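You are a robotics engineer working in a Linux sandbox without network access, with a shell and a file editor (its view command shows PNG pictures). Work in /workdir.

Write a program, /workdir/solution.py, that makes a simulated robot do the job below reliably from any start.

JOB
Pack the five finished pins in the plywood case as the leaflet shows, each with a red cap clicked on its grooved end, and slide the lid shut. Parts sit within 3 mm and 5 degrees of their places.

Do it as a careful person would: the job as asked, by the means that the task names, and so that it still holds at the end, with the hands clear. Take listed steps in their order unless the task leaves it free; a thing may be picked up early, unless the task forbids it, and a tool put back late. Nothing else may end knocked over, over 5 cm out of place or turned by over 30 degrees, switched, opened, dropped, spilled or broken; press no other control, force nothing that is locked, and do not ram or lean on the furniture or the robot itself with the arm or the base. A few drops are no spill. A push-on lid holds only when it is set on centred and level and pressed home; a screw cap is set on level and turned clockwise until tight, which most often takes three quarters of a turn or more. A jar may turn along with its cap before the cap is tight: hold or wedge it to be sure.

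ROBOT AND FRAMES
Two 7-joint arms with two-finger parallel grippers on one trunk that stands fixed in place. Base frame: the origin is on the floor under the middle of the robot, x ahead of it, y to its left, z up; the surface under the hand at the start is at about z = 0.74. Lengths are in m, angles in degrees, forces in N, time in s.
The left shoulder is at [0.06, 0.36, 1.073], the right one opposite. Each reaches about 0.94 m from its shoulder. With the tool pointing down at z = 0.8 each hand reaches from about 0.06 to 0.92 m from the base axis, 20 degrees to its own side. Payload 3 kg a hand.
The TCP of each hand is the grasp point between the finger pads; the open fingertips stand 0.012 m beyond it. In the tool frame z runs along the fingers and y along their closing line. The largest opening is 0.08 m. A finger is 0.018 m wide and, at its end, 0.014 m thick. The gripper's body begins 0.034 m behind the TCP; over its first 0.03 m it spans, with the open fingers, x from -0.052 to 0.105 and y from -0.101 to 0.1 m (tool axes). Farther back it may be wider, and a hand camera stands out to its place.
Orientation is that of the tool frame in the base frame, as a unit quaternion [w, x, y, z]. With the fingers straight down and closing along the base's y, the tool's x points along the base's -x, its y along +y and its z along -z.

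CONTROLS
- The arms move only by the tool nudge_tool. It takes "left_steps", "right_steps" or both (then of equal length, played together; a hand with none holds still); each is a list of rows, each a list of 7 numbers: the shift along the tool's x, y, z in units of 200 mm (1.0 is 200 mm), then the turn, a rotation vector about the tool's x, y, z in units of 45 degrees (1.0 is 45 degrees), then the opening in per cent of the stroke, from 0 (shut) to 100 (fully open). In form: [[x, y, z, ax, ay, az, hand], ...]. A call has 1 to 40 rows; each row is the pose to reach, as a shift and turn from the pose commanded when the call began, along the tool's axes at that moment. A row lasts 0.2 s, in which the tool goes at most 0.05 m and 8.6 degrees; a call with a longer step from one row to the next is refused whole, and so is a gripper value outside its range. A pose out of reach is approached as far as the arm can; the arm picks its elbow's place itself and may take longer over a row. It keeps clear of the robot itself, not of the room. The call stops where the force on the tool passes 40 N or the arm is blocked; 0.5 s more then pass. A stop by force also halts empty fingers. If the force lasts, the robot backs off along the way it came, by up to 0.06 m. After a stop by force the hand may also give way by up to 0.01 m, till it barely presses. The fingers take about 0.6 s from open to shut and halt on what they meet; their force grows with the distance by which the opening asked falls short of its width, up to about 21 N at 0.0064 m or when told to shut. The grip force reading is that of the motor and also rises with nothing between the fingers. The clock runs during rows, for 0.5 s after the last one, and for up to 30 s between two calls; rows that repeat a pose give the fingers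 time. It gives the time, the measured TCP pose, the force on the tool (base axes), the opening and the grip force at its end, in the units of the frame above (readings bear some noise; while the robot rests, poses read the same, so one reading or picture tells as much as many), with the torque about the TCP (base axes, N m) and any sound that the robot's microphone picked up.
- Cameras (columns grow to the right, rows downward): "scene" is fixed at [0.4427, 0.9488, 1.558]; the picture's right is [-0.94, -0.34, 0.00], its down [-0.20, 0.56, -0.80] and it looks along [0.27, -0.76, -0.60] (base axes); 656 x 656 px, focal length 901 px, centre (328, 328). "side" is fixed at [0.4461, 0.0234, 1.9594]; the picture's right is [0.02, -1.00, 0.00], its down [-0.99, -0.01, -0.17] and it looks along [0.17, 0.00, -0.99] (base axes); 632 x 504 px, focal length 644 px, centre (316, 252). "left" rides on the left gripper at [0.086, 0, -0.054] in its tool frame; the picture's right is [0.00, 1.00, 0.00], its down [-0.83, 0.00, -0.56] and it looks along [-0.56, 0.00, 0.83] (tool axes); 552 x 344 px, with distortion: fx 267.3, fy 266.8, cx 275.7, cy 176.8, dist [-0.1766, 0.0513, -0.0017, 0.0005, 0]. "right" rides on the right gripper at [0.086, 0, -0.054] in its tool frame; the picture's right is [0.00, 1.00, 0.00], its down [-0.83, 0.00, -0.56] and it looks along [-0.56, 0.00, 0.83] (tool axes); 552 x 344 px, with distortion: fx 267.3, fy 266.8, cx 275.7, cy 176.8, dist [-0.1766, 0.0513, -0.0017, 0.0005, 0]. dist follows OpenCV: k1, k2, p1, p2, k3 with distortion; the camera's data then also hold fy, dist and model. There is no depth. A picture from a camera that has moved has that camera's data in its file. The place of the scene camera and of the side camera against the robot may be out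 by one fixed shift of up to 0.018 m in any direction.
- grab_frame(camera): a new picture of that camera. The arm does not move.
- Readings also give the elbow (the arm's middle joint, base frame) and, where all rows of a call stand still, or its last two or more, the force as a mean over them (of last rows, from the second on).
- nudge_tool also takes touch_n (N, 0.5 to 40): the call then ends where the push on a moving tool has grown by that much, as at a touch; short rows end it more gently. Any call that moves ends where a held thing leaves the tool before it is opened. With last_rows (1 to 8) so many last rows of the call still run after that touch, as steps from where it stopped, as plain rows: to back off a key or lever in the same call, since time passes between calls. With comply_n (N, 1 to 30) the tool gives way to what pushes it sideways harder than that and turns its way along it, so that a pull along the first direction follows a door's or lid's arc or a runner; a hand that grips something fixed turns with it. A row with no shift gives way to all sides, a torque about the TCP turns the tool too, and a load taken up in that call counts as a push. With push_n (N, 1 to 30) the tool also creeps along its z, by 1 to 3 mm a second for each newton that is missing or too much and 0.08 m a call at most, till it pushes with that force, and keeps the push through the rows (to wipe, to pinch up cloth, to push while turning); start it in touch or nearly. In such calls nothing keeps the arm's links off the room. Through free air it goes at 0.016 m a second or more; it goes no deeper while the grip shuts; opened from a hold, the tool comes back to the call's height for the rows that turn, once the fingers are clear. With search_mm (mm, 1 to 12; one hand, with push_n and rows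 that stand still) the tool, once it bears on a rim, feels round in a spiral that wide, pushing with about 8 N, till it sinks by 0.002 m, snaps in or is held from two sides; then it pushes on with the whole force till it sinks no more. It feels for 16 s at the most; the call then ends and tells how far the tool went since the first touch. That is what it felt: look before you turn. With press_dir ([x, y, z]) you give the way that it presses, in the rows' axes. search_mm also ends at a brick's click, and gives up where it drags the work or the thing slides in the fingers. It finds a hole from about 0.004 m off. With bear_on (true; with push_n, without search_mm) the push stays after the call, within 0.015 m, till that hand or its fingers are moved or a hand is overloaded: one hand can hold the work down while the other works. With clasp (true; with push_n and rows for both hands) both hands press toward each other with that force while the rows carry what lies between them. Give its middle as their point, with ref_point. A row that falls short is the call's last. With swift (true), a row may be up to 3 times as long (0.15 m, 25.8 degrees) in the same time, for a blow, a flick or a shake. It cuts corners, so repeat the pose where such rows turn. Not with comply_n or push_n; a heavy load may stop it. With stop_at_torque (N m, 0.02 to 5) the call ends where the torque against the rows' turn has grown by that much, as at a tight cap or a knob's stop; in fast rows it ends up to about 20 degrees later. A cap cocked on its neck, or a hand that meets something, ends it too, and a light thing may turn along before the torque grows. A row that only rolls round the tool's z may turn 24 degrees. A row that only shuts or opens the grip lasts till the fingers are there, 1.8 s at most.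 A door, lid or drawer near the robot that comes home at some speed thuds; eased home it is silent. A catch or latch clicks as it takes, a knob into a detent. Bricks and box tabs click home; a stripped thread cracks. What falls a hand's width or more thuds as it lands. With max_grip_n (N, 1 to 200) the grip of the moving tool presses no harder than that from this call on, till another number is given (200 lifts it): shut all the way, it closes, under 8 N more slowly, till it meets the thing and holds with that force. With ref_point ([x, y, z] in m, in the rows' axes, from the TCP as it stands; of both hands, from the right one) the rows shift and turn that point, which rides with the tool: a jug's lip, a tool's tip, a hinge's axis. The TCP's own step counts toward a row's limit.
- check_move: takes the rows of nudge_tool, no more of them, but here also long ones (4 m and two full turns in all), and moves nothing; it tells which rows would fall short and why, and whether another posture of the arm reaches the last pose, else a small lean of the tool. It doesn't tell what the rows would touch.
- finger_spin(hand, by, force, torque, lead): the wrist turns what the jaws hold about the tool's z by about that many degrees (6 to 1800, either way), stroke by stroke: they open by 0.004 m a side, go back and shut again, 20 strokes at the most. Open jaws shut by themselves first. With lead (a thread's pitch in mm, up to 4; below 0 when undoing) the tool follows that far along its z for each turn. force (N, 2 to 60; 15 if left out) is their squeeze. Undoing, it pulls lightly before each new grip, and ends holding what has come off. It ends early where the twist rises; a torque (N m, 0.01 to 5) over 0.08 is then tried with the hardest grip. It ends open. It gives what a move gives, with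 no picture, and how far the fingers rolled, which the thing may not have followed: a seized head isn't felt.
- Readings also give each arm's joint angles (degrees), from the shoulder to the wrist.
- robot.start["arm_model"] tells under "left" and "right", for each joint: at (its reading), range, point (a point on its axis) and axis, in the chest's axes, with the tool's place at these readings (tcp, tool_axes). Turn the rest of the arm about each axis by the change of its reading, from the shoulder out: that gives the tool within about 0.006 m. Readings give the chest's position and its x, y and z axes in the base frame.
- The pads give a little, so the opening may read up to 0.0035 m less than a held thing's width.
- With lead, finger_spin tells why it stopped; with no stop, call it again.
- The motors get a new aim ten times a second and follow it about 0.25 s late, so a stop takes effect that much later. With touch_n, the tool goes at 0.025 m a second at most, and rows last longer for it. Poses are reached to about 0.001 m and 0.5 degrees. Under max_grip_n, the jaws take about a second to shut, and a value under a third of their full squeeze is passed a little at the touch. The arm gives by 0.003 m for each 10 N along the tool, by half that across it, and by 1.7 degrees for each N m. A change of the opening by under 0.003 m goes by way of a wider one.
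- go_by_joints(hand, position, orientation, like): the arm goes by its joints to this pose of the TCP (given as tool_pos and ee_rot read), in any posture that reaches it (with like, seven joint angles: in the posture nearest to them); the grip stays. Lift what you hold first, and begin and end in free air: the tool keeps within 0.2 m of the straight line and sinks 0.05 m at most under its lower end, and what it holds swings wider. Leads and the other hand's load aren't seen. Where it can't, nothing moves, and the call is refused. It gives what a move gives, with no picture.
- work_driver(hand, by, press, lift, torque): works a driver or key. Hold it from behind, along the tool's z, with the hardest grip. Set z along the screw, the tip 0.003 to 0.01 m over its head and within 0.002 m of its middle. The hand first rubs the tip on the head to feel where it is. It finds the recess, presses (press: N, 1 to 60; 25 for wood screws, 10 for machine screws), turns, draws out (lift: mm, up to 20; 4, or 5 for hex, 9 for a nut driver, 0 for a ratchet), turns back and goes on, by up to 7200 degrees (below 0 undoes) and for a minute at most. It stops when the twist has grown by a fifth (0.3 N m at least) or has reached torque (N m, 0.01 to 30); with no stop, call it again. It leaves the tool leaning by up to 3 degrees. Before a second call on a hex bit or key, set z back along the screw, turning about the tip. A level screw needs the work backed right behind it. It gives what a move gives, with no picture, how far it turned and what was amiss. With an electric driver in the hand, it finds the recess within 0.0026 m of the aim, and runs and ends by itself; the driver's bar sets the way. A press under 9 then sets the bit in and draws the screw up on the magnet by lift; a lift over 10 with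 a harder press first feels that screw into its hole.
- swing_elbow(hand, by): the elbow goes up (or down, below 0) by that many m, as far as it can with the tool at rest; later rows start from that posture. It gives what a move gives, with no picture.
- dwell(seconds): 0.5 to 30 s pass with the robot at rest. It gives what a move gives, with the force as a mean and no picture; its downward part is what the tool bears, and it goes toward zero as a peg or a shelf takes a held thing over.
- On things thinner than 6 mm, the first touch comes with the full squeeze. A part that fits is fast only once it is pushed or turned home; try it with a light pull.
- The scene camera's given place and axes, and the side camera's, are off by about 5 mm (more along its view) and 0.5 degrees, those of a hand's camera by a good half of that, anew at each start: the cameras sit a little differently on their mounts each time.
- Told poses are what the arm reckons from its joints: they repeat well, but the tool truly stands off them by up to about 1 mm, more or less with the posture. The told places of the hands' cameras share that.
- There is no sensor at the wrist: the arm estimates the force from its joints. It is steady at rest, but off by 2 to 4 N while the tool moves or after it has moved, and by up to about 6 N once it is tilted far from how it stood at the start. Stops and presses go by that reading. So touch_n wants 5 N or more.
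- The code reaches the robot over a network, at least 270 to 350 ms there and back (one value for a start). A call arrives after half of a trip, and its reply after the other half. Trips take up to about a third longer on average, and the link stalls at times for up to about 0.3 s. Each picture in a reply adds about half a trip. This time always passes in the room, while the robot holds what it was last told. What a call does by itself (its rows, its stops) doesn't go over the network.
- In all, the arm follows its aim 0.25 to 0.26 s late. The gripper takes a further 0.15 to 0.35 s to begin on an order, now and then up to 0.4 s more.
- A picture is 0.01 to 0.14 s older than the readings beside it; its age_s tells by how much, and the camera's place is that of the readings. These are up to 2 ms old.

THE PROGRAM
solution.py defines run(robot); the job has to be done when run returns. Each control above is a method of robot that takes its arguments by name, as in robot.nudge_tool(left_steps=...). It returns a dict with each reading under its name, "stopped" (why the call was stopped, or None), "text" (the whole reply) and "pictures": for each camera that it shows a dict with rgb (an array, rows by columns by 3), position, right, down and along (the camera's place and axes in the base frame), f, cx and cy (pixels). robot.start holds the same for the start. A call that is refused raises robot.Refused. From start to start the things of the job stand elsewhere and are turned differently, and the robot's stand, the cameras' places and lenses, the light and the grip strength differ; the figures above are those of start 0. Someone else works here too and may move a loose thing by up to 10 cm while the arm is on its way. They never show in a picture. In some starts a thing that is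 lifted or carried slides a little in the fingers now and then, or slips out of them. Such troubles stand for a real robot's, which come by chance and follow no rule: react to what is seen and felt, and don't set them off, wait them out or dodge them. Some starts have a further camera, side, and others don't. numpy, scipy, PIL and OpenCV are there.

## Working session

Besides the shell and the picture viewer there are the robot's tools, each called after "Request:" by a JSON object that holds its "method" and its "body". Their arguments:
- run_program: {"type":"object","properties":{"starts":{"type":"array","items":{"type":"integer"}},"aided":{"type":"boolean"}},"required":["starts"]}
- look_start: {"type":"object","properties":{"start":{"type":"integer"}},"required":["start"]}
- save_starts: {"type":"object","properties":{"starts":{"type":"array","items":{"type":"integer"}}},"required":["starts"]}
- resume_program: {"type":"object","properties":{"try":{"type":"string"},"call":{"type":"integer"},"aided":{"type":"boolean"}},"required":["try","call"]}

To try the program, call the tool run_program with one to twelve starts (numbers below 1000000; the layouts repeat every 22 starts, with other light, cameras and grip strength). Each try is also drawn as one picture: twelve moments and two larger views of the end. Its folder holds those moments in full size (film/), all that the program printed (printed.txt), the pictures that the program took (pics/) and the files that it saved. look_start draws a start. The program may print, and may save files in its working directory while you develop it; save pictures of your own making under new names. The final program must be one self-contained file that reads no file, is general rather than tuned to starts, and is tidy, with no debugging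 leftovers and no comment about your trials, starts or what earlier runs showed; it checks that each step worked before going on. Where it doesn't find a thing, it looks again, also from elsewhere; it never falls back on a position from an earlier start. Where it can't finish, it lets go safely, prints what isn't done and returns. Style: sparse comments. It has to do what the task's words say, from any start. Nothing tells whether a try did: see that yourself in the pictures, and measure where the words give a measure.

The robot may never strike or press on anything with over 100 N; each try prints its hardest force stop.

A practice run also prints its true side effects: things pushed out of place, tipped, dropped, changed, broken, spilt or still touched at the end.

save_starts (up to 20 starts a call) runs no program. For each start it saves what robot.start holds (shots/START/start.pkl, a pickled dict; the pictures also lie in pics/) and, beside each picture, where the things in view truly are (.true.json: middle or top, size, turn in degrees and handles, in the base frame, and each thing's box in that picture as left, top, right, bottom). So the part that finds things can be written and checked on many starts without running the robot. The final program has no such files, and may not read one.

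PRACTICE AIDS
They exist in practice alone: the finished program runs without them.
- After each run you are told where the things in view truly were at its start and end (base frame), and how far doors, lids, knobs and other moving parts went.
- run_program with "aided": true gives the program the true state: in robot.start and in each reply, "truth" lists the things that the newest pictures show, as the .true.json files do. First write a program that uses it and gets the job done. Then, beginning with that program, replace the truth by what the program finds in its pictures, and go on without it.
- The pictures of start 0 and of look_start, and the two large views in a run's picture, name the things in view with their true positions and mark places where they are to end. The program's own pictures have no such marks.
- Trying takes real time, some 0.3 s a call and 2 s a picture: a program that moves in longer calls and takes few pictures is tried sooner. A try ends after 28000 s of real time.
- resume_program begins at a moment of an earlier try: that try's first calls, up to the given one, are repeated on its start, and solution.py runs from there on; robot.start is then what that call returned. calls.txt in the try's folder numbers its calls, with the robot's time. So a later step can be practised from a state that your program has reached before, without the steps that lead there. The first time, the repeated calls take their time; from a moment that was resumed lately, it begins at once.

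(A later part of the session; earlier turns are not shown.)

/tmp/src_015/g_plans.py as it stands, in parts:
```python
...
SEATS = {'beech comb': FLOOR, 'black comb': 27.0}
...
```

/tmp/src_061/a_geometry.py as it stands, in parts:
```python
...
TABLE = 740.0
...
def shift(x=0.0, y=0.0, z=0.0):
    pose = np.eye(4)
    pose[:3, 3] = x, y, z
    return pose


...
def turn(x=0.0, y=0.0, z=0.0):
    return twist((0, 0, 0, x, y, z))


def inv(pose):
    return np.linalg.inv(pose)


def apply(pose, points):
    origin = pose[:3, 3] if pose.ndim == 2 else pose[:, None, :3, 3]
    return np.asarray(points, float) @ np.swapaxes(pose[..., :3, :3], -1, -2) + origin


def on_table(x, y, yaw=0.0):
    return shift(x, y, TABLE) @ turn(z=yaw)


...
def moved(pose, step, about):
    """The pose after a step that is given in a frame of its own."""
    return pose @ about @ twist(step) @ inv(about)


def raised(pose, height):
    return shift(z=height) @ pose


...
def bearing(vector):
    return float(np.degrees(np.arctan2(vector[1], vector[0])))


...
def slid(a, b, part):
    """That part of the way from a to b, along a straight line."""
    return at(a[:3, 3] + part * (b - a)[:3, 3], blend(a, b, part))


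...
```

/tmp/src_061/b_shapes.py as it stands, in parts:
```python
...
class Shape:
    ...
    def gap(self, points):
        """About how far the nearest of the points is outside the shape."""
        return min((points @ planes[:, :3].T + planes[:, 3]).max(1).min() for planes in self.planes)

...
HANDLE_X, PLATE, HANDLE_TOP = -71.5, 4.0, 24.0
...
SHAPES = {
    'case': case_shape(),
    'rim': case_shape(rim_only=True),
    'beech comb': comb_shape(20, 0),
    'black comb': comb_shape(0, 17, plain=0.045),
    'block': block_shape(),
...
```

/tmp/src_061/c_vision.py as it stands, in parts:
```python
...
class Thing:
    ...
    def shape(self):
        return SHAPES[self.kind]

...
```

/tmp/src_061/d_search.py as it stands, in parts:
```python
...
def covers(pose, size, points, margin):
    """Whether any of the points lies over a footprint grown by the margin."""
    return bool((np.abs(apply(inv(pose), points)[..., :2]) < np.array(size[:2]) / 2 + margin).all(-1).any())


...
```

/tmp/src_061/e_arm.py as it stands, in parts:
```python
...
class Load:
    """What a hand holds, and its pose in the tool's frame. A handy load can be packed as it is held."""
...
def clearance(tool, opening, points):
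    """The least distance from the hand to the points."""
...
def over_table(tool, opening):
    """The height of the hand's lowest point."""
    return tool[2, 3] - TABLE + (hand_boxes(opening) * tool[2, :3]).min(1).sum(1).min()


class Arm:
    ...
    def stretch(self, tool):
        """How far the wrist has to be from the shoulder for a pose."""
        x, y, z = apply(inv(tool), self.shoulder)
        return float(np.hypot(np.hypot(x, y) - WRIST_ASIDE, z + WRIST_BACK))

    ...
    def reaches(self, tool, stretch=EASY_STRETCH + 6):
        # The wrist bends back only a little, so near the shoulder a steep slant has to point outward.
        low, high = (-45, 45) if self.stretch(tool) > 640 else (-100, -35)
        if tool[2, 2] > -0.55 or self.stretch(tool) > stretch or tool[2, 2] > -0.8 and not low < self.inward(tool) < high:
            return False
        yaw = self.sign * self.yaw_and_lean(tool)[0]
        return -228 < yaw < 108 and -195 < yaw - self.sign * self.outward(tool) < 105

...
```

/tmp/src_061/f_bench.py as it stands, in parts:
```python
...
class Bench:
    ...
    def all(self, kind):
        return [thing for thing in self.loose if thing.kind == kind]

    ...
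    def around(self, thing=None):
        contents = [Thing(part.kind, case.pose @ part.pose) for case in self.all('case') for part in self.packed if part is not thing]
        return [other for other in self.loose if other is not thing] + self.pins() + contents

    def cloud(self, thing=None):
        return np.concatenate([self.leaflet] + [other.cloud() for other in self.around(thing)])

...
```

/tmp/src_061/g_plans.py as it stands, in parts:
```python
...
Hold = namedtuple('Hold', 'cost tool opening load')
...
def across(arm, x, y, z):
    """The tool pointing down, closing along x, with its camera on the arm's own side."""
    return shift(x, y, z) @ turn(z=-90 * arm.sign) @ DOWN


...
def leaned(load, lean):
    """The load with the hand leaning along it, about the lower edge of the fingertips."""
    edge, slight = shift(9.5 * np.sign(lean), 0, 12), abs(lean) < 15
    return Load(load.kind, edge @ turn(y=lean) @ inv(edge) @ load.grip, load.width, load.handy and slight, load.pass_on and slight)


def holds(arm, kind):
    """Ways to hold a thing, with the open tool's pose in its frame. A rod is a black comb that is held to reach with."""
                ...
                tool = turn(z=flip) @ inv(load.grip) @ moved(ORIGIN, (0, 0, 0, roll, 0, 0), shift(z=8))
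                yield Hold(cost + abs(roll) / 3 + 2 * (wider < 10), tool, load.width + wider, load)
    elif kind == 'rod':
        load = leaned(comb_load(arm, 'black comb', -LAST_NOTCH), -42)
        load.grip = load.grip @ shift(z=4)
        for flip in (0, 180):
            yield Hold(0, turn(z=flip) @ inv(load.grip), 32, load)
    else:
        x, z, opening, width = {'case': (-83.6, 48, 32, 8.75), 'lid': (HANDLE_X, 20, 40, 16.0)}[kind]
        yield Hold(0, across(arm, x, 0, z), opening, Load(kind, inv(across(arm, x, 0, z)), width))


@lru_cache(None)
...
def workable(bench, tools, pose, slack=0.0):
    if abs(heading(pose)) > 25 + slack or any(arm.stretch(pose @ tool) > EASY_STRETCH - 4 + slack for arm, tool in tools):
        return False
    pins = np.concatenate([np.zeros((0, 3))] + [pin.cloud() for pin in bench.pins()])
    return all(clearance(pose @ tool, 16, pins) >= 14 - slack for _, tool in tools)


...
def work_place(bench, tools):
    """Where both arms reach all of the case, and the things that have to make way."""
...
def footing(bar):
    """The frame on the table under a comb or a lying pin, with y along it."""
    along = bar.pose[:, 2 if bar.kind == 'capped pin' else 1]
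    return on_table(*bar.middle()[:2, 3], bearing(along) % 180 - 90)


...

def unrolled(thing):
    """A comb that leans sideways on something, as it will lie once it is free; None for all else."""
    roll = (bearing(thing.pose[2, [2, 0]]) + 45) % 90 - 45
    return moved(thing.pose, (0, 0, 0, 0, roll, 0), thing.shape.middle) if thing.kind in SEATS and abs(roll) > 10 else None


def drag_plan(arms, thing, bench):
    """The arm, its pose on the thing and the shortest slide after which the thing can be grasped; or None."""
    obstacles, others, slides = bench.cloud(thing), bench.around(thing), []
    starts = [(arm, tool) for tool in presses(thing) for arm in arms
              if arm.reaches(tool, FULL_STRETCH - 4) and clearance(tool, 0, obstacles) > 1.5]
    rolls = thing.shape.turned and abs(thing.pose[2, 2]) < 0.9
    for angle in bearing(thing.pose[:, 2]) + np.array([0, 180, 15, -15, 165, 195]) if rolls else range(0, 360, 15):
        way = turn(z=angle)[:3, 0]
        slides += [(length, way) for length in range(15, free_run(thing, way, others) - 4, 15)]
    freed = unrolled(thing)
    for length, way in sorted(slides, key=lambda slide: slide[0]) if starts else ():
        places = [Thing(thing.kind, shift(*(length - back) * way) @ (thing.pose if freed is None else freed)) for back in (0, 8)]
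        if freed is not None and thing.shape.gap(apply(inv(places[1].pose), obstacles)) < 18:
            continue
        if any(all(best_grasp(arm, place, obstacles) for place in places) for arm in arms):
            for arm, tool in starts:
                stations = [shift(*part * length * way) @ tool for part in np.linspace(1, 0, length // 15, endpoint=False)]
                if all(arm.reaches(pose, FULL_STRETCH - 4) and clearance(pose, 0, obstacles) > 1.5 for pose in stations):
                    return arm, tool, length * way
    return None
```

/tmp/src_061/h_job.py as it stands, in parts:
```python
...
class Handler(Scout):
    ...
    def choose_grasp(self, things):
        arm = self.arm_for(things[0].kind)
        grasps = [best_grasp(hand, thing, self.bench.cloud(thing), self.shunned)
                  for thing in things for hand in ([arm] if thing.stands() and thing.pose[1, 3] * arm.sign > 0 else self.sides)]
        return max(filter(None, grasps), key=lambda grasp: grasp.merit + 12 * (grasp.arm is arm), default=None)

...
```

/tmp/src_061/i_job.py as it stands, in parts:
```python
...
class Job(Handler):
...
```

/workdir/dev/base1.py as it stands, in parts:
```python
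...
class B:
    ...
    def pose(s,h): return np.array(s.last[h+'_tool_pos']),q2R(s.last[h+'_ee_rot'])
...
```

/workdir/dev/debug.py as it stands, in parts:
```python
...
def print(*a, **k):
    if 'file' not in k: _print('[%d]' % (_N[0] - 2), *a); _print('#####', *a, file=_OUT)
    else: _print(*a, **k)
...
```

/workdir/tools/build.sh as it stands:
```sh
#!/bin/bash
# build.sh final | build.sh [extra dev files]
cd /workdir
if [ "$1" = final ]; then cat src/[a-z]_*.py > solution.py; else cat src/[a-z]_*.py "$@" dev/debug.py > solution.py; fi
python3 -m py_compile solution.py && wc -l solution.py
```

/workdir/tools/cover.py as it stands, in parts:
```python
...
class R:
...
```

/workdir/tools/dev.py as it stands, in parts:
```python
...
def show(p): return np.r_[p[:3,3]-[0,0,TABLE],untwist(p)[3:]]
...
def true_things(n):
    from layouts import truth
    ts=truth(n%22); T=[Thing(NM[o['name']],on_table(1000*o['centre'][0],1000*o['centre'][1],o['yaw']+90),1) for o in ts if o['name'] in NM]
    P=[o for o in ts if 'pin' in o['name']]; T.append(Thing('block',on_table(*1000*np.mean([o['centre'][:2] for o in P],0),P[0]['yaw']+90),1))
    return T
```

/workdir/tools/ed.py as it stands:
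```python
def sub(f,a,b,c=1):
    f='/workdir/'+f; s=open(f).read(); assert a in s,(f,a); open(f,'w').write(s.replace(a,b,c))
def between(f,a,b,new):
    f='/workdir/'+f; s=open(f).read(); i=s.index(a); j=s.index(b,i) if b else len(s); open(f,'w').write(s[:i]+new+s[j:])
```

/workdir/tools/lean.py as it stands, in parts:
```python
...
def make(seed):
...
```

```bash
cd /workdir; sed -n 1,40p src/b_shapes.py; cat > tools/_t.py <<'EOF'
from lean import *
job,b,t=make(13); obst=b.cloud(t); u=unrolled(t)
for a,L in ((120,150),(120,195),(180,30),(270,150)):
    P=shift(*(L-8)*turn(z=a)[:3,0])@u; loc=apply(inv(P),obst)
    D=np.array([(loc@pl[:,:3].T+pl[:,3]).max(1) for pl in t.shape.planes]); k=np.unravel_index(D.argmin(),D.shape)
    print(a,L,D.min(),k,obst[k[1]],P[:3,3],len(b.leaflet))
EOF
timeout 100 ./py tools/_t.py; rm tools/_t.py
```

```text
# ---------------------------------------------------------------- the parts

class Shape:
    """Straight edges, turned outlines (radius, height) about z, and the convex solids behind them."""

    def __init__(self, size, solids, lines=(), turned=(), spacing=2.0, plain=0.07):
        self.size, self.turned, self.plain = np.array(size, float), turned, plain
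        self.planes = [np.unique(ConvexHull(s).equations.round(6), axis=0) for s in solids]
        self.spacing, self.cloud = spacing, np.unique(np.concatenate([self.skin(s) for s in solids]), axis=0)
        self.edges = [self.along(a, b) for line in lines for a, b in zip(line, line[1:])]
        self.hull = np.concatenate([*solids, *[drum(radius, [z]) for profile in turned for radius, z in profile]])
        self.middle = shift(z=size[2] / 2)

    def along(self, a, b):
        a, b = np.array(a, float), np.array(b, float)
        count = max(1, int(np.linalg.norm(b - a) / self.spacing))
        points = a + (np.arange(1, count + 1) / (count + 1))[:, None] * (b - a)
        return points, np.tile(unit(b - a), (count, 1))

    def rims(self, profile, eye):
        angle = np.radians(np.arange(0, 360, 9))
        out = np.stack([np.cos(angle), np.sin(angle), 0 * angle], 1)
        facing, distance = np.arctan2(eye[1], eye[0]), np.hypot(eye[0], eye[1])
        for (r0, z0), (r1, z1), (r2, z2) in zip(profile, profile[1:], profile[2:]):
            ring = r1 * out + [0, 0, z1]
            below = ((eye - ring) * ((z1 - z0) * out + [0, 0, r0 - r1])).sum(1) > 0
            above = ((eye - ring) * ((z2 - z1) * out + [0, 0, r1 - r2])).sum(1) > 0
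            yield ring[below != above], np.cross([0, 0, 1], out)[below != above]
            if r1 == r2 < distance:
                for side in facing + np.array([-1, 1]) * np.arccos(r1 / distance):
                    x, y = r1 * np.cos(side), r1 * np.sin(side)
                    yield self.along((x, y, z1), (x, y, z2))

    def hides(self, points, eye):
        return np.any([pierced(points, eye, planes) for planes in self.planes], axis=0)

    def gap(self, points):
        """About how far the nearest of the points is outside the shape."""
        return min((points @ planes[:, :3].T + planes[:, 3]).max(1).min() for planes in self.planes)

120 150 16.664526703688466 (np.int64(5), np.int64(1585)) [792.27 334.04 772.  ] [812.62 359.48 749.34] 110
120 195 16.664526703688466 (np.int64(2), np.int64(1563)) [781.23 343.39 772.  ] [790.12 398.45 749.34] 110
180 30 17.219861356814533 (np.int64(14), np.int64(1581)) [796.64 292.45 772.  ] [861.62 236.5  749.34] 110
270 150 17.233951709225806 (np.int64(14), np.int64(1568)) [810.84 157.28 772.  ] [883.62  94.5  749.34] 110
```

```bash
cd /workdir; ./py - <<'EOF'
from ed import *
between('src/g_plans.py','def unrolled(thing):','def drag_plan','')
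sub('src/g_plans.py','''    freed = unrolled(thing)
''','''    # A comb that leans sideways on something will fall flat once it is clear of it.
    roll = (bearing(thing.pose[2, [2, 0]]) + 45) % 90 - 45
    leans = thing.kind in SEATS and abs(roll) > 10
    flat = moved(thing.pose, (0, 0, 0, 0, roll * leans, 0), thing.shape.middle)
''')
sub('src/g_plans.py','''(thing.pose if freed is None else freed)) for back''','''flat) for back''')
sub('src/g_plans.py','''        if freed is not None and thing.shape.gap(apply(inv(places[1].pose), obstacles)) < 18:''','''        if leans and covers(footing(places[1]), (12, 169), obstacles, 14):''')
EOF
sed -n '/^def free_run/,$p' src/g_plans.py; timeout 150 ./py tools/lean.py 24 | tail -2; sed -i 's/u=unrolled(t)/u=None/' /tmp/t_293.py; cp /tmp/t_293.py tools/_t.py; timeout 100 ./py tools/_t.py | cut -c1-150; rm tools/_t.py
```

```text
def free_run(thing, way, others):
    """How far a thing can slide that way before it meets another or nears the table's edge."""
    steps, sky = np.arange(0, 241, 5), np.array([0, 0, 1e5])
    points = thing.cloud() + [0, 0, 3] + steps[:, None, None] * way
    points = points.reshape(-1, 3)
    under = np.any([other.shape.hides(apply(inv(other.pose), points), sky @ other.pose[:3, :3]) for other in others], axis=0)
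    hindered = (under | ~over_the_table(points, -30)).reshape(len(steps), -1).sum(1)
    return steps[np.argmax(np.r_[hindered[1:] > np.minimum.accumulate(hindered)[:-1], True])]


def drag_plan(arms, thing, bench):
    """The arm, its pose on the thing and the shortest slide after which the thing can be grasped; or None."""
    obstacles, others, slides = bench.cloud(thing), bench.around(thing), []
    starts = [(arm, tool) for tool in presses(thing) for arm in arms
              if arm.reaches(tool, FULL_STRETCH - 4) and clearance(tool, 0, obstacles) > 1.5]
    rolls = thing.shape.turned and abs(thing.pose[2, 2]) < 0.9
    for angle in bearing(thing.pose[:, 2]) + np.array([0, 180, 15, -15, 165, 195]) if rolls else range(0, 360, 15):
        way = turn(z=angle)[:3, 0]
        slides += [(length, way) for length in range(15, free_run(thing, way, others) - 4, 15)]
    # A comb that leans sideways on something will fall flat once it is clear of it.
    roll = (bearing(thing.pose[2, [2, 0]]) + 45) % 90 - 45
    leans = thing.kind in SEATS and abs(roll) > 10
    flat = moved(thing.pose, (0, 0, 0, 0, roll * leans, 0), thing.shape.middle)
    for length, way in sorted(slides, key=lambda slide: slide[0]) if starts else ():
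        places = [Thing(thing.kind, shift(*(length - back) * way) @ flat) for back in (0, 8)]
        if leans and covers(footing(places[1]), (12, 169), obstacles, 14):
            continue
        if any(all(best_grasp(arm, place, obstacles) for place in places) for arm in arms):
            for arm, tool in starts:
                stations = [shift(*part * length * way) @ tool for part in np.linspace(1, 0, length // 15, endpoint=False)]
                if all(arm.reaches(pose, FULL_STRETCH - 4) and clearance(pose, 0, obstacles) > 1.5 for pose in stations):
                    return arm, tool, length * way
    return None


beech comb {'room+drag': 6, 'drag': 2, 'rake': 3, 'regrasp': 1} max 8s
black comb {'room+drag': 3, 'drag': 4, 'rake': 5} max 8s
53 [ 888.55 -261.69   -0.     -0.     -0.     -1.55] False grasp False hook (0, 0, 30) rake False
   drag None 5.9s
53 [ 845.63 -274.75    4.54   -4.68   39.08   12.61] False grasp False hook (16, 0, 30) rake False
   drag ('right', array([ 853.72, -257.71,   37.7 , -178.46,    0.  ,  -23.49]), array([-21.21,  21.21,   0.  ])) 5.1s
78 [ 888.1  -262.11    0.      0.      0.     -1.5 ] False grasp False hook (0, 0, 30) rake True
   drag ('right', array([ 892.43, -310.09,   33.92, -178.46,    0.  ,  -23.49]), array([-31.82,  31.82,   0.  ])) 4.7s
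```

```bash
cd /workdir; rm -rf /tmp/src_062; cp -r src /tmp/src_062; tools/build.sh
```

```text
2160 solution.py
```

Request:
{"method": "run_program", "body": {"starts": [304,305,306,307,308,309,310,311,312,313,314,315]}}

```text
start 304: the program ran to its end; ended at 680 s after 314 calls; force stops 0; side effects: none; picture: runs/062_start304/film.png
truly, at the start (base frame, m): plywood case middle [0.777, -0.028, 0.769], turned -99.0 degrees; beech comb middle [0.784, -0.276, 0.75], turned -91.0 degrees; black comb middle [0.84, 0.227, 0.748], turned -86.0 degrees; beech comb middle [0.871, -0.292, 0.75], turned -59.0 degrees; black comb middle [0.927, 0.236, 0.748], turned -80.0 degrees; finished steel pin middle [0.748, 0.301, 0.823], turned -87.0 degrees; finished steel pin middle [0.751, 0.256, 0.823], turned -87.0 degrees; finished steel pin middle [0.753, 0.211, 0.823], turned -87.0 degrees; finished steel pin middle [0.756, 0.166, 0.823], turned -87.0 degrees; finished steel pin middle [0.758, 0.121, 0.823], turned -87.0 degrees; sliding plywood lid middle [0.643, -0.258, 0.752], turned -90.0 degrees; red end cap middle [0.68, 0.299, 0.749], turned -124.0 degrees; red end cap middle [0.565, 0.26, 0.749], turned -109.0 degrees; red end cap middle [0.567, 0.166, 0.749], turned -54.0 degrees; red end cap middle [0.634, 0.251, 0.749], turned -91.0 degrees; red end cap middle [0.555, 0.082, 0.749], turned -105.0 degrees
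truly, at the end (base frame, m): plywood case middle [0.777, -0.028, 0.769], turned -99.0 degrees; beech comb middle [0.815, -0.034, 0.756], turned -99.0 degrees; black comb middle [0.815, -0.034, 0.775], turned -99.0 degrees; beech comb middle [0.74, -0.023, 0.756], turned 81.0 degrees; black comb middle [0.739, -0.023, 0.775], turned -99.0 degrees; finished steel pin middle [0.786, 0.035, 0.766], turned -99.0 degrees; finished steel pin middle [0.766, -0.091, 0.766], turned -99.0 degrees; finished steel pin middle [0.78, 0.003, 0.766], turned -99.0 degrees; finished steel pin middle [0.771, -0.06, 0.766], turned -99.0 degrees; finished steel pin middle [0.776, -0.028, 0.766], turned -99.0 degrees; sliding plywood lid middle [0.773, -0.027, 0.798], turned -99.0 degrees; red end cap middle [0.844, -0.039, 0.766], turned -99.0 degrees; red end cap middle [0.834, -0.102, 0.766], turned -99.0 degrees; red end cap middle [0.839, -0.07, 0.766], turned -99.0 degrees; red end cap middle [0.849, -0.007, 0.766], turned -99.0 degrees; red end cap middle [0.854, 0.024, 0.766], turned -99.0 degrees

start 305: the program ran to its end; ended at 700 s after 324 calls; force stops 0; side effects: none; picture: runs/062_start305/film.png
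truly, at the start (base frame, m): plywood case middle [0.763, -0.044, 0.769], turned -82.0 degrees; beech comb middle [0.79, -0.263, 0.75], turned -88.0 degrees; black comb middle [0.829, 0.262, 0.748], turned -104.0 degrees; beech comb middle [0.919, -0.218, 0.75], turned -87.0 degrees; black comb middle [0.9, 0.198, 0.748], turned -83.0 degrees; finished steel pin middle [0.741, 0.364, 0.823], turned -89.0 degrees; finished steel pin middle [0.742, 0.319, 0.823], turned -89.0 degrees; finished steel pin middle [0.743, 0.274, 0.823], turned -89.0 degrees; finished steel pin middle [0.744, 0.229, 0.823], turned -89.0 degrees; finished steel pin middle [0.746, 0.184, 0.823], turned -89.0 degrees; sliding plywood lid middle [0.632, -0.31, 0.752], turned -88.0 degrees; red end cap middle [0.758, 0.424, 0.749], turned -102.0 degrees; red end cap middle [0.58, 0.308, 0.749], turned -102.0 degrees; red end cap middle [0.587, 0.113, 0.749], turned -101.0 degrees; red end cap middle [0.617, 0.24, 0.749], turned -106.0 degrees; red end cap middle [0.604, 0.021, 0.749], turned -54.0 degrees
truly, at the end (base frame, m): plywood case middle [0.763, -0.043, 0.769], turned -82.0 degrees; beech comb middle [0.801, -0.037, 0.756], turned -82.0 degrees; black comb middle [0.801, -0.037, 0.775], turned -82.0 degrees; beech comb middle [0.725, -0.048, 0.756], turned -82.0 degrees; black comb middle [0.725, -0.048, 0.775], turned -82.0 degrees; finished steel pin middle [0.753, 0.021, 0.766], turned -82.0 degrees; finished steel pin middle [0.771, -0.106, 0.766], turned -82.0 degrees; finished steel pin middle [0.757, -0.011, 0.766], turned -82.0 degrees; finished steel pin middle [0.767, -0.074, 0.766], turned -82.0 degrees; finished steel pin middle [0.762, -0.043, 0.766], turned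 -82.0 degrees; sliding plywood lid middle [0.759, -0.044, 0.798], turned -82.0 degrees; red end cap middle [0.835, -0.064, 0.766], turned 98.0 degrees; red end cap middle [0.839, -0.096, 0.766], turned -82.0 degrees; red end cap middle [0.825, -0.001, 0.766], turned -82.0 degrees; red end cap middle [0.821, 0.031, 0.766], turned -82.0 degrees; red end cap middle [0.83, -0.033, 0.766], turned -82.0 degrees

start 306: the program ran to its end; ended at 717 s after 330 calls; force stops 0; side effects: none; picture: runs/062_start306/film.png
truly, at the start (base frame, m): plywood case middle [0.753, -0.026, 0.769], turned -110.0 degrees; beech comb middle [0.811, -0.246, 0.75], turned -87.0 degrees; black comb middle [0.842, 0.211, 0.748], turned -90.0 degrees; beech comb middle [0.848, -0.266, 0.75], turned -89.0 degrees; black comb middle [0.931, 0.225, 0.748], turned -105.0 degrees; finished steel pin middle [0.763, 0.375, 0.823], turned -88.0 degrees; finished steel pin middle [0.764, 0.33, 0.823], turned -88.0 degrees; finished steel pin middle [0.766, 0.285, 0.823], turned -88.0 degrees; finished steel pin middle [0.767, 0.24, 0.823], turned -88.0 degrees; finished steel pin middle [0.768, 0.195, 0.823], turned -88.0 degrees; sliding plywood lid middle [0.68, -0.325, 0.752], turned -96.0 degrees; red end cap middle [0.688, 0.219, 0.749], turned -124.0 degrees; red end cap middle [0.585, 0.324, 0.749], turned -114.0 degrees; red end cap middle [0.627, 0.267, 0.749], turned -81.0 degrees; red end cap middle [0.635, 0.216, 0.749], turned -96.0 degrees; red end cap middle [0.608, 0.116, 0.749], turned -105.0 degrees
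truly, at the end (base frame, m): plywood case middle [0.753, -0.026, 0.769], turned -110.0 degrees; beech comb middle [0.788, -0.038, 0.756], turned 70.0 degrees; black comb middle [0.789, -0.038, 0.775], turned -110.0 degrees; beech comb middle [0.717, -0.013, 0.756], turned -110.0 degrees; black comb middle [0.717, -0.013, 0.775], turned -110.0 degrees; finished steel pin middle [0.774, 0.035, 0.766], turned -110.0 degrees; finished steel pin middle [0.73, -0.085, 0.766], turned -110.0 degrees; finished steel pin middle [0.763, 0.005, 0.766], turned -110.0 degrees; finished steel pin middle [0.741, -0.055, 0.766], turned -110.0 degrees; finished steel pin middle [0.753, -0.026, 0.766], turned -110.0 degrees; sliding plywood lid middle [0.749, -0.024, 0.798], turned -110.0 degrees; red end cap middle [0.795, -0.109, 0.766], turned -110.0 degrees; red end cap middle [0.839, 0.012, 0.766], turned -110.0 degrees; red end cap middle [0.828, -0.018, 0.766], turned -110.0 degrees; red end cap middle [0.806, -0.079, 0.766], turned -110.0 degrees; red end cap middle [0.818, -0.049, 0.766], turned -110.0 degrees

start 307: the program ran to its end; ended at 725 s after 325 calls; force stops 0; side effects: none; picture: runs/062_start307/film.png
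truly, at the start (base frame, m): plywood case middle [0.81, -0.049, 0.769], turned -89.0 degrees; beech comb middle [0.797, -0.25, 0.75], turned -90.0 degrees; black comb middle [0.846, 0.232, 0.748], turned -90.0 degrees; beech comb middle [0.852, -0.273, 0.75], turned -72.0 degrees; black comb middle [0.891, 0.155, 0.748], turned -101.0 degrees; finished steel pin middle [0.765, 0.33, 0.823], turned -105.0 degrees; finished steel pin middle [0.754, 0.287, 0.823], turned -105.0 degrees; finished steel pin middle [0.742, 0.243, 0.823], turned -105.0 degrees; finished steel pin middle [0.731, 0.2, 0.823], turned -105.0 degrees; finished steel pin middle [0.72, 0.156, 0.823], turned -105.0 degrees; sliding plywood lid middle [0.656, -0.368, 0.752], turned -73.0 degrees; red end cap middle [0.589, 0.306, 0.749], turned -71.0 degrees; red end cap middle [0.556, 0.185, 0.749], turned -96.0 degrees; red end cap middle [0.598, 0.256, 0.749], turned -107.0 degrees; red end cap middle [0.647, 0.083, 0.749], turned -71.0 degrees; red end cap middle [0.596, 0.028, 0.749], turned -58.0 degrees
truly, at the end (base frame, m): plywood case middle [0.81, -0.049, 0.769], turned -89.0 degrees; beech comb middle [0.848, -0.048, 0.756], turned -89.0 degrees; black comb middle [0.848, -0.048, 0.775], turned -89.0 degrees; beech comb middle [0.772, -0.05, 0.756], turned -89.0 degrees; black comb middle [0.772, -0.05, 0.775], turned 91.0 degrees; finished steel pin middle [0.808, 0.015, 0.766], turned -89.0 degrees; finished steel pin middle [0.81, -0.113, 0.766], turned -89.0 degrees; finished steel pin middle [0.808, -0.017, 0.766], turned -89.0 degrees; finished steel pin middle [0.809, -0.081, 0.766], turned -89.0 degrees; finished steel pin middle [0.808, -0.049, 0.766], turned -89.0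 degrees; sliding plywood lid middle [0.806, -0.049, 0.798], turned -89.0 degrees; red end cap middle [0.877, -0.016, 0.766], turned -89.0 degrees; red end cap middle [0.877, 0.016, 0.766], turned -89.0 degrees; red end cap middle [0.877, -0.048, 0.766], turned 91.0 degrees; red end cap middle [0.878, -0.08, 0.766], turned -89.0 degrees; leaflet middle [1.064, -0.067, 0.873], turned -81.0 degrees

start 308: the program ran to its end; ended at 713 s after 313 calls; force stops 0; side effects: none; picture: runs/062_start308/film.png
truly, at the start (base frame, m): plywood case middle [0.792, -0.037, 0.769], turned -96.0 degrees; beech comb middle [0.912, -0.25, 0.75], turned -95.0 degrees; black comb middle [0.847, 0.217, 0.748], turned -91.0 degrees; beech comb middle [0.847, -0.279, 0.75], turned -111.0 degrees; black comb middle [0.881, 0.178, 0.748], turned -89.0 degrees; finished steel pin middle [0.72, 0.37, 0.823], turned -78.0 degrees; finished steel pin middle [0.73, 0.326, 0.823], turned -78.0 degrees; finished steel pin middle [0.739, 0.282, 0.823], turned -78.0 degrees; finished steel pin middle [0.749, 0.238, 0.823], turned -78.0 degrees; finished steel pin middle [0.758, 0.194, 0.823], turned -78.0 degrees; sliding plywood lid middle [0.666, -0.317, 0.752], turned -100.0 degrees; red end cap middle [0.57, 0.32, 0.749], turned -119.0 degrees; red end cap middle [0.557, 0.226, 0.749], turned -90.0 degrees; red end cap middle [0.591, 0.239, 0.749], turned -77.0 degrees; red end cap middle [0.581, 0.14, 0.749], turned -96.0 degrees; red end cap middle [0.631, 0.091, 0.749], turned -105.0 degrees
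truly, at the end (base frame, m): plywood case middle [0.792, -0.036, 0.769], turned -96.0 degrees; beech comb middle [0.754, -0.032, 0.756], turned -96.0 degrees; black comb middle [0.83, -0.04, 0.775], turned 84.0 degrees; beech comb middle [0.83, -0.04, 0.756], turned -96.0 degrees; black comb middle [0.754, -0.032, 0.775], turned 84.0 degrees; finished steel pin middle [0.798, 0.028, 0.766], turned -96.0 degrees; finished steel pin middle [0.785, -0.099, 0.766], turned -96.0 degrees; finished steel pin middle [0.794, -0.004, 0.766], turned -96.0 degrees; finished steel pin middle [0.789, -0.068, 0.766], turned -96.0 degrees; finished steel pin middle [0.791, -0.036, 0.766], turned -96.0 degrees; sliding plywood lid middle [0.788, -0.035, 0.798], turned -96.0 degrees; red end cap middle [0.854, -0.107, 0.766], turned -96.0 degrees; red end cap middle [0.857, -0.075, 0.766], turned -96.0 degrees; red end cap middle [0.863, -0.011, 0.766], turned -96.0 degrees; red end cap middle [0.866, 0.021, 0.766], turned -96.0 degrees; red end cap middle [0.859, -0.043, 0.766], turned -96.0 degrees

start 309: the program ran to its end; ended at 696 s after 318 calls; force stops 0; side effects: none; picture: runs/062_start309/film.png
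truly, at the start (base frame, m): plywood case middle [0.751, -0.005, 0.769], turned -105.0 degrees; beech comb middle [0.789, -0.263, 0.75], turned -87.0 degrees; black comb middle [0.837, 0.239, 0.748], turned -89.0 degrees; beech comb middle [0.849, -0.267, 0.75], turned -95.0 degrees; black comb middle [0.919, 0.182, 0.748], turned -115.0 degrees; finished steel pin middle [0.739, 0.336, 0.823], turned -83.0 degrees; finished steel pin middle [0.744, 0.291, 0.823], turned -83.0 degrees; finished steel pin middle [0.75, 0.246, 0.823], turned -83.0 degrees; finished steel pin middle [0.755, 0.202, 0.823], turned -83.0 degrees; finished steel pin middle [0.76, 0.157, 0.823], turned -83.0 degrees; sliding plywood lid middle [0.661, -0.351, 0.752], turned -76.0 degrees; red end cap middle [0.555, 0.202, 0.749], turned -107.0 degrees; red end cap middle [0.607, 0.297, 0.749], turned -100.0 degrees; red end cap middle [0.558, 0.162, 0.749], turned -83.0 degrees; red end cap middle [0.66, 0.259, 0.749], turned -119.0 degrees; red end cap middle [0.594, 0.078, 0.749], turned -56.0 degrees
truly, at the end (base frame, m): plywood case middle [0.751, -0.007, 0.769], turned -106.0 degrees; beech comb middle [0.787, -0.017, 0.756], turned -106.0 degrees; black comb middle [0.787, -0.017, 0.775], turned -106.0 degrees; beech comb middle [0.714, 0.003, 0.756], turned 74.0 degrees; black comb middle [0.714, 0.003, 0.775], turned 74.0 degrees; finished steel pin middle [0.766, 0.055, 0.766], turned -106.0 degrees; finished steel pin middle [0.733, -0.069, 0.766], turned -106.0 degrees; finished steel pin middle [0.758, 0.024, 0.766], turned -106.0 degrees; finished steel pin middle [0.74, -0.037, 0.766], turned -106.0 degrees; finished steel pin middle [0.75, -0.007, 0.766], turned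 -106.0 degrees; sliding plywood lid middle [0.747, -0.005, 0.798], turned -106.0 degrees; red end cap middle [0.824, 0.006, 0.766], turned -106.0 degrees; red end cap middle [0.833, 0.036, 0.766], turned -106.0 degrees; red end cap middle [0.807, -0.056, 0.766], turned -106.0 degrees; red end cap middle [0.799, -0.087, 0.766], turned -106.0 degrees; red end cap middle [0.816, -0.025, 0.766], turned 75.0 degrees

start 310: the program ran to its end; ended at 786 s after 358 calls; force stops 0; side effects: none; picture: runs/062_start310/film.png
truly, at the start (base frame, m): plywood case middle [0.75, -0.029, 0.769], turned -82.0 degrees; beech comb middle [0.877, -0.288, 0.75], turned -85.0 degrees; black comb middle [0.84, 0.199, 0.748], turned -97.0 degrees; beech comb middle [0.811, -0.281, 0.75], turned -97.0 degrees; black comb middle [0.923, 0.235, 0.748], turned -112.0 degrees; finished steel pin middle [0.755, 0.339, 0.823], turned -98.0 degrees; finished steel pin middle [0.75, 0.294, 0.823], turned -98.0 degrees; finished steel pin middle [0.744, 0.25, 0.823], turned -98.0 degrees; finished steel pin middle [0.738, 0.205, 0.823], turned -98.0 degrees; finished steel pin middle [0.732, 0.161, 0.823], turned -98.0 degrees; sliding plywood lid middle [0.657, -0.329, 0.752], turned -65.0 degrees; red end cap middle [0.576, 0.327, 0.749], turned -120.0 degrees; red end cap middle [0.628, 0.324, 0.749], turned -62.0 degrees; red end cap middle [0.559, 0.199, 0.749], turned -92.0 degrees; red end cap middle [0.588, 0.137, 0.749], turned -122.0 degrees; red end cap middle [0.648, 0.147, 0.749], turned -53.0 degrees
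truly, at the end (base frame, m): plywood case middle [0.832, -0.008, 0.769], turned -82.0 degrees; beech comb middle [0.794, -0.013, 0.756], turned -82.0 degrees; black comb middle [0.869, -0.002, 0.775], turned 98.0 degrees; beech comb middle [0.869, -0.002, 0.756], turned -82.0 degrees; black comb middle [0.794, -0.013, 0.775], turned -82.0 degrees; finished steel pin middle [0.822, 0.056, 0.766], turned -82.0 degrees; finished steel pin middle [0.839, -0.071, 0.766], turned -82.0 degrees; finished steel pin middle [0.825, 0.024, 0.766], turned -82.0 degrees; finished steel pin middle [0.835, -0.039, 0.766], turned -82.0 degrees; finished steel pin middle [0.831, -0.007, 0.766], turned -82.0 degrees; sliding plywood lid middle [0.827, -0.008, 0.798], turned -82.0 degrees; red end cap middle [0.893, 0.034, 0.766], turned -82.0 degrees; red end cap middle [0.904, -0.029, 0.766], turned -82.0 degrees; red end cap middle [0.908, -0.061, 0.766], turned -82.0 degrees; red end cap middle [0.89, 0.066, 0.766], turned -82.0 degrees; red end cap middle [0.899, 0.003, 0.766], turned 98.0 degrees
[22] Setback: the case is not where it was.
[290] Setback: the black comb left the fingers.

start 311: the program ran to its end; ended at 676 s after 314 calls; force stops 0; side effects: none; picture: runs/062_start311/film.png
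truly, at the start (base frame, m): plywood case middle [0.785, -0.041, 0.769], turned -85.0 degrees; beech comb middle [0.79, -0.299, 0.75], turned -89.0 degrees; black comb middle [0.836, 0.186, 0.748], turned -83.0 degrees; beech comb middle [0.865, -0.248, 0.75], turned -75.0 degrees; black comb middle [0.881, 0.212, 0.748], turned -86.0 degrees; finished steel pin middle [0.735, 0.314, 0.823], turned -84.0 degrees; finished steel pin middle [0.74, 0.269, 0.823], turned -84.0 degrees; finished steel pin middle [0.745, 0.224, 0.823], turned -84.0 degrees; finished steel pin middle [0.75, 0.18, 0.823], turned -84.0 degrees; finished steel pin middle [0.755, 0.135, 0.823], turned -84.0 degrees; sliding plywood lid middle [0.642, -0.281, 0.752], turned -92.0 degrees; red end cap middle [0.58, 0.256, 0.749], turned -106.0 degrees; red end cap middle [0.618, 0.327, 0.749], turned -81.0 degrees; red end cap middle [0.574, 0.176, 0.749], turned -123.0 degrees; red end cap middle [0.565, 0.113, 0.749], turned -68.0 degrees; red end cap middle [0.619, 0.191, 0.749], turned -60.0 degrees
truly, at the end (base frame, m): plywood case middle [0.785, -0.042, 0.769], turned -85.0 degrees; beech comb middle [0.823, -0.039, 0.756], turned -85.0 degrees; black comb middle [0.823, -0.039, 0.775], turned -85.0 degrees; beech comb middle [0.747, -0.045, 0.756], turned -85.0 degrees; black comb middle [0.747, -0.045, 0.775], turned -85.0 degrees; finished steel pin middle [0.779, 0.022, 0.766], turned -85.0 degrees; finished steel pin middle [0.789, -0.106, 0.766], turned -85.0 degrees; finished steel pin middle [0.781, -0.01, 0.766], turned -85.0 degrees; finished steel pin middle [0.786, -0.074, 0.766], turned -85.0 degrees; finished steel pin middle [0.784, -0.042, 0.766], turned -85.0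 degrees; sliding plywood lid middle [0.781, -0.042, 0.798], turned -85.0 degrees; red end cap middle [0.855, -0.069, 0.766], turned -85.0 degrees; red end cap middle [0.852, -0.037, 0.766], turned -85.0 degrees; red end cap middle [0.849, -0.005, 0.766], turned -85.0 degrees; red end cap middle [0.848, 0.027, 0.766], turned -85.0 degrees; red end cap middle [0.858, -0.101, 0.766], turned -86.0 degrees

start 312: the program ran to its end; ended at 725 s after 335 calls; force stops 0; side effects: none; picture: runs/062_start312/film.png
truly, at the start (base frame, m): plywood case middle [0.78, -0.031, 0.769], turned -86.0 degrees; beech comb middle [0.798, -0.233, 0.75], turned -91.0 degrees; black comb middle [0.839, 0.193, 0.748], turned -93.0 degrees; beech comb middle [0.898, -0.234, 0.75], turned -61.0 degrees; black comb middle [0.895, 0.17, 0.748], turned -73.0 degrees; finished steel pin middle [0.77, 0.309, 0.823], turned -110.0 degrees; finished steel pin middle [0.755, 0.266, 0.823], turned -110.0 degrees; finished steel pin middle [0.739, 0.224, 0.823], turned -110.0 degrees; finished steel pin middle [0.724, 0.182, 0.823], turned -110.0 degrees; finished steel pin middle [0.708, 0.14, 0.823], turned -110.0 degrees; sliding plywood lid middle [0.626, -0.323, 0.752], turned -89.0 degrees; red end cap middle [0.557, 0.293, 0.749], turned -71.0 degrees; red end cap middle [0.576, 0.201, 0.749], turned -93.0 degrees; red end cap middle [0.605, 0.282, 0.749], turned -57.0 degrees; red end cap middle [0.633, 0.223, 0.749], turned -91.0 degrees; red end cap middle [0.613, 0.095, 0.749], turned -56.0 degrees
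truly, at the end (base frame, m): plywood case middle [0.78, -0.03, 0.769], turned -86.0 degrees; beech comb middle [0.819, -0.028, 0.756], turned -86.0 degrees; black comb middle [0.818, -0.028, 0.775], turned 94.0 degrees; beech comb middle [0.742, -0.033, 0.756], turned 94.0 degrees; black comb middle [0.742, -0.033, 0.775], turned -86.0 degrees; finished steel pin middle [0.775, 0.033, 0.766], turned -86.0 degrees; finished steel pin middle [0.784, -0.095, 0.766], turned -86.0 degrees; finished steel pin middle [0.777, 0.001, 0.766], turned -86.0 degrees; finished steel pin middle [0.782, -0.063, 0.766], turned -86.0 degrees; finished steel pin middle [0.78, -0.031, 0.766], turned -86.0 degrees; sliding plywood lid middle [0.776, -0.031, 0.798], turned -86.0 degrees; red end cap middle [0.843, 0.038, 0.766], turned -86.0 degrees; red end cap middle [0.853, -0.089, 0.766], turned -86.0 degrees; red end cap middle [0.851, -0.057, 0.766], turned -86.0 degrees; red end cap middle [0.846, 0.006, 0.766], turned -86.0 degrees; red end cap middle [0.848, -0.026, 0.766], turned 94.0 degrees
[151] Setback: the fingers did not close on the cap.

start 313: the program ran to its end; ended at 667 s after 297 calls; force stops 0; side effects: none; picture: runs/062_start313/film.png
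truly, at the start (base frame, m): plywood case middle [0.755, -0.014, 0.769], turned -82.0 degrees; beech comb middle [0.889, -0.251, 0.75], turned -92.0 degrees; black comb middle [0.842, 0.245, 0.748], turned -95.0 degrees; beech comb middle [0.833, -0.265, 0.75], turned -108.0 degrees; black comb middle [0.886, 0.149, 0.748], turned -95.0 degrees; finished steel pin middle [0.744, 0.392, 0.823], turned -83.0 degrees; finished steel pin middle [0.749, 0.347, 0.823], turned -83.0 degrees; finished steel pin middle [0.754, 0.303, 0.823], turned -83.0 degrees; finished steel pin middle [0.76, 0.258, 0.823], turned -83.0 degrees; finished steel pin middle [0.765, 0.213, 0.823], turned -83.0 degrees; sliding plywood lid middle [0.68, -0.323, 0.752], turned -82.0 degrees; red end cap middle [0.674, 0.275, 0.749], turned -123.0 degrees; red end cap middle [0.589, 0.277, 0.749], turned -111.0 degrees; red end cap middle [0.595, 0.139, 0.749], turned -60.0 degrees; red end cap middle [0.572, 0.191, 0.749], turned -112.0 degrees; red end cap middle [0.568, 0.081, 0.749], turned -63.0 degrees
truly, at the end (base frame, m): plywood case middle [0.755, -0.013, 0.769], turned -82.0 degrees; beech comb middle [0.717, -0.019, 0.756], turned -82.0 degrees; black comb middle [0.793, -0.008, 0.775], turned -82.0 degrees; beech comb middle [0.793, -0.008, 0.756], turned -82.0 degrees; black comb middle [0.717, -0.019, 0.775], turned -82.0 degrees; finished steel pin middle [0.745, 0.05, 0.766], turned -82.0 degrees; finished steel pin middle [0.763, -0.077, 0.766], turned -82.0 degrees; finished steel pin middle [0.749, 0.018, 0.766], turned -82.0 degrees; finished steel pin middle [0.759, -0.045, 0.766], turned -82.0 degrees; finished steel pin middle [0.754, -0.013, 0.766], turned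 -82.0 degrees; sliding plywood lid middle [0.751, -0.014, 0.798], turned -82.0 degrees; red end cap middle [0.817, 0.028, 0.766], turned -82.0 degrees; red end cap middle [0.832, -0.067, 0.766], turned -82.0 degrees; red end cap middle [0.827, -0.035, 0.766], turned 98.0 degrees; red end cap middle [0.813, 0.06, 0.766], turned -82.0 degrees; red end cap middle [0.822, -0.003, 0.766], turned 99.0 degrees

start 314: the program ran to its end; ended at 56 s after 25 calls; force stops 0; side effects: none; picture: runs/062_start314/film.png
truly, at the start (base frame, m): plywood case middle [0.798, -0.045, 0.769], turned -89.0 degrees; beech comb middle [0.904, -0.251, 0.75], turned -106.0 degrees; black comb middle [0.849, 0.226, 0.748], turned -93.0 degrees; beech comb middle [0.795, -0.291, 0.75], turned -88.0 degrees; black comb middle [0.919, 0.233, 0.748], turned -67.0 degrees; finished steel pin middle [0.757, 0.337, 0.823], turned -84.0 degrees; finished steel pin middle [0.761, 0.292, 0.823], turned -84.0 degrees; finished steel pin middle [0.766, 0.247, 0.823], turned -84.0 degrees; finished steel pin middle [0.771, 0.202, 0.823], turned -84.0 degrees; finished steel pin middle [0.776, 0.158, 0.823], turned -84.0 degrees; sliding plywood lid middle [0.646, -0.347, 0.752], turned -75.0 degrees; red end cap middle [0.557, 0.307, 0.749], turned -97.0 degrees; red end cap middle [0.685, 0.166, 0.749], turned -61.0 degrees; red end cap middle [0.585, 0.128, 0.749], turned -121.0 degrees; red end cap middle [0.588, 0.208, 0.749], turned -61.0 degrees; red end cap middle [0.592, 0.17, 0.749], turned -59.0 degrees
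truly, at the end (base frame, m): plywood case middle [0.879, -0.002, 0.769], turned -89.0 degrees; beech comb middle [0.904, -0.251, 0.75], turned -106.0 degrees; black comb middle [0.849, 0.226, 0.748], turned -93.0 degrees; beech comb middle [0.795, -0.291, 0.75], turned -88.0 degrees; black comb middle [0.919, 0.233, 0.748], turned -67.0 degrees; finished steel pin middle [0.757, 0.337, 0.823], turned -84.0 degrees; finished steel pin middle [0.761, 0.292, 0.823], turned -84.0 degrees; finished steel pin middle [0.766, 0.247, 0.823], turned -84.0 degrees; finished steel pin middle [0.771, 0.202, 0.823], turned -84.0 degrees; finished steel pin middle [0.776, 0.158, 0.823], turned -84.0 degrees; sliding plywood lid middle [0.646, -0.347, 0.752], turned -75.0 degrees; red end cap middle [0.557, 0.307, 0.749], turned -97.0 degrees; red end cap middle [0.685, 0.166, 0.749], turned -61.0 degrees; red end cap middle [0.585, 0.128, 0.749], turned -121.0 degrees; red end cap middle [0.588, 0.208, 0.749], turned -61.0 degrees; red end cap middle [0.592, 0.17, 0.749], turned -59.0 degrees
[22] Setback: the case is not where it was.
[27] Setback: the case cannot be grasped where it is.
[27] Setback: the case cannot be grasped where it is.
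[27] Setback: the case cannot be grasped where it is.
[27] Setback: the case cannot be grasped where it is.
[27] Setback: the case cannot be grasped where it is.
[27] Setback: the case cannot be grasped where it is.
[27] Setback: the case cannot be grasped where it is.
[27] Setback: the case cannot be grasped where it is.
[27] Not done, as there were too many setbacks. Still to go in: 2 x beech comb, 5 x capped pin, 2 x black comb, 1 x lid.

start 315: the program ran to its end; ended at 1166 s after 493 calls; force stops 0; side effects: none; picture: runs/062_start315/film.png
truly, at the start (base frame, m): plywood case middle [0.754, 0.006, 0.769], turned -82.0 degrees; beech comb middle [0.888, -0.263, 0.75], turned -92.0 degrees; black comb middle [0.842, 0.266, 0.748], turned -88.0 degrees; beech comb middle [0.837, -0.271, 0.75], turned -82.0 degrees; black comb middle [0.904, 0.202, 0.748], turned -81.0 degrees; finished steel pin middle [0.763, 0.381, 0.823], turned -92.0 degrees; finished steel pin middle [0.762, 0.336, 0.823], turned -92.0 degrees; finished steel pin middle [0.76, 0.291, 0.823], turned -92.0 degrees; finished steel pin middle [0.758, 0.246, 0.823], turned -92.0 degrees; finished steel pin middle [0.756, 0.201, 0.823], turned -92.0 degrees; sliding plywood lid middle [0.688, -0.335, 0.752], turned -91.0 degrees; red end cap middle [0.56, 0.284, 0.749], turned -65.0 degrees; red end cap middle [0.55, 0.202, 0.749], turned -94.0 degrees; red end cap middle [0.646, 0.254, 0.749], turned -103.0 degrees; red end cap middle [0.682, 0.158, 0.749], turned -89.0 degrees; red end cap middle [0.616, 0.144, 0.749], turned -66.0 degrees
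truly, at the end (base frame, m): plywood case middle [0.752, 0.006, 0.769], turned -82.0 degrees; beech comb middle [0.715, 0.0, 0.756], turned 98.0 degrees; black comb middle [0.715, 0.0, 0.775], turned 98.0 degrees; beech comb middle [0.79, 0.011, 0.756], turned -82.0 degrees; black comb middle [0.79, 0.011, 0.775], turned 98.0 degrees; finished steel pin middle [0.742, 0.069, 0.766], turned -82.0 degrees; finished steel pin middle [0.76, -0.058, 0.766], turned -82.0 degrees; finished steel pin middle [0.746, 0.037, 0.766], turned -82.0 degrees; finished steel pin middle [0.756, -0.026, 0.766], turned -82.0 degrees; finished steel pin middle [0.751, 0.006, 0.766], turned -82.0 degrees; sliding plywood lid middle [0.748, 0.005, 0.798], turned -82.0 degrees; red end cap middle [0.814, 0.047, 0.766], turned -82.0 degrees; red end cap middle [0.829, -0.048, 0.766], turned -82.0 degrees; red end cap middle [0.81, 0.079, 0.766], turned -82.0 degrees; red end cap middle [0.82, 0.016, 0.766], turned 98.0 degrees; red end cap middle [0.824, -0.016, 0.766], turned 98.0 degrees
[254] Setback: the black comb left the fingers.
[309] Setback: the black comb left the fingers.
[343] Setback: the black comb left the fingers.
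```

```bash
cd /workdir; ./py - <<'EOF'
from ed import *
sub('src/g_plans.py','''    else:
        x, z, opening, width = {'case': (-83.6, 48, 32, 8.75), 'lid': (HANDLE_X, 20, 40, 16.0)}[kind]
        yield Hold(0, across(arm, x, 0, z), opening, Load(kind, inv(across(arm, x, 0, z)), width))
''','''    elif kind == 'case':
        for offset, lean in ((0, 0), (30, 0), (60, 0), (60, 12), (60, 24)):
            load = leaned(Load(kind, inv(across(arm, -83.6, offset * arm.sign, 48)), 8.75), lean)
            yield Hold(offset / 10 + lean / 4, inv(load.grip), 32, load)
    else:
        yield Hold(0, across(arm, HANDLE_X, 0, 20), 40, Load(kind, inv(across(arm, HANDLE_X, 0, 20)), 16.0))
''')
EOF
cat > tools/case_moved.py <<'EOF'
# the case shifted by 50..100 mm: can it be brought?
from cover import *
def one(seed):
    rng=np.random.default_rng(seed); n=seed%22; job=Job(R()); b=job.bench; b.loose=true_things(n); c=b.one('case')
    b.leaflet=pickle.load(open('/tmp/leaf_%d.pkl'%n,'rb')); obst=b.cloud(c)
    for _ in range(300):
        p=shift(*rng.uniform(50,100)*turn(z=rng.uniform(0,360))[:3,0])@c.pose
        if not covers(p,c.shape.size,obst,4): break
    c.pose=p; old=job.right.reaches(p@next(holds(job.right,'case')).tool)
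    if workable(b,job.tools,p,8): return p,old,'there'
    try: goal,bl=work_place(b,job.tools)
    except Setback: return p,old,'NOROOM'
    g=job.choose_grasp([c])
    if not g: return p,old,'NOGRASP'
    way=[slid(p,goal,t)@g.hold.tool for t in np.linspace(0,1,8)]; others=np.concatenate([t.cloud() for t in b.around(c) if t not in bl])
    res='%s%.0f'%(g.arm.side[0],g.hold.cost)
    if not all(g.arm.reaches(t) for t in way): res+='REACH'
    cl=min(clearance(t,9,others) for t in way)
    if cl<2: res+='HIT'
    if not all(job.choose_grasp([t]) for t in bl): res+='BLOCK'
    return p,old,res
if __name__=='__main__':
    job=Job(R())
    for h in holds(job.right,'case'): print(show(raised(h.tool,TABLE)),[round(clearance(h.tool,o,SHAPES['case'].cloud[np.abs(SHAPES['case'].cloud[:,1])>78]),1) for o in (9,32)],round(over_table(raised(h.tool,TABLE),32)),round(job.right.stretch(on_table(879,-2,0)@h.tool)))
    from multiprocessing import Pool
    with Pool(2) as P: Rs=P.map(one,range(int(sys.argv[1])),1)
    print('old hold reaches',np.mean([r[1] for r in Rs]),Counter(r[2] for r in Rs))
    for k,(p,old,res) in enumerate(Rs):
        if any(ch.isupper() for ch in res): print(k,show(p)[[0,1,5]].round(),res)
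EOF
time timeout 250 ./py tools/case_moved.py 110
```

```text
[ -83.6     0.     48.    127.28 -127.28   -0.  ] [24.0, 24.0] 36 734
[ -83.6   -30.     48.    127.28 -127.28   -0.  ] [24.0, 24.0] 36 721
[ -83.6   -60.     48.    127.28 -127.28   -0.  ] [15.5, 9.5] 36 710
[ -83.6   -62.7    49.71 -120.95  120.95   12.71] [10.8, 7.7] 36 695
[ -83.6   -65.7    50.83 -114.04  114.04   24.24] [5.4, 5.4] 36 684
old hold reaches 0.8181818181818182 Counter({'r0': 76, 'there': 13, 'r3': 7, 'r9': 6, 'r6': 4, 'r12': 3, 'NOROOM': 1})
83 [786.  36.   1.] NOROOM
real	0m20.912s
user	0m40.202s
sys	0m0.097s
```

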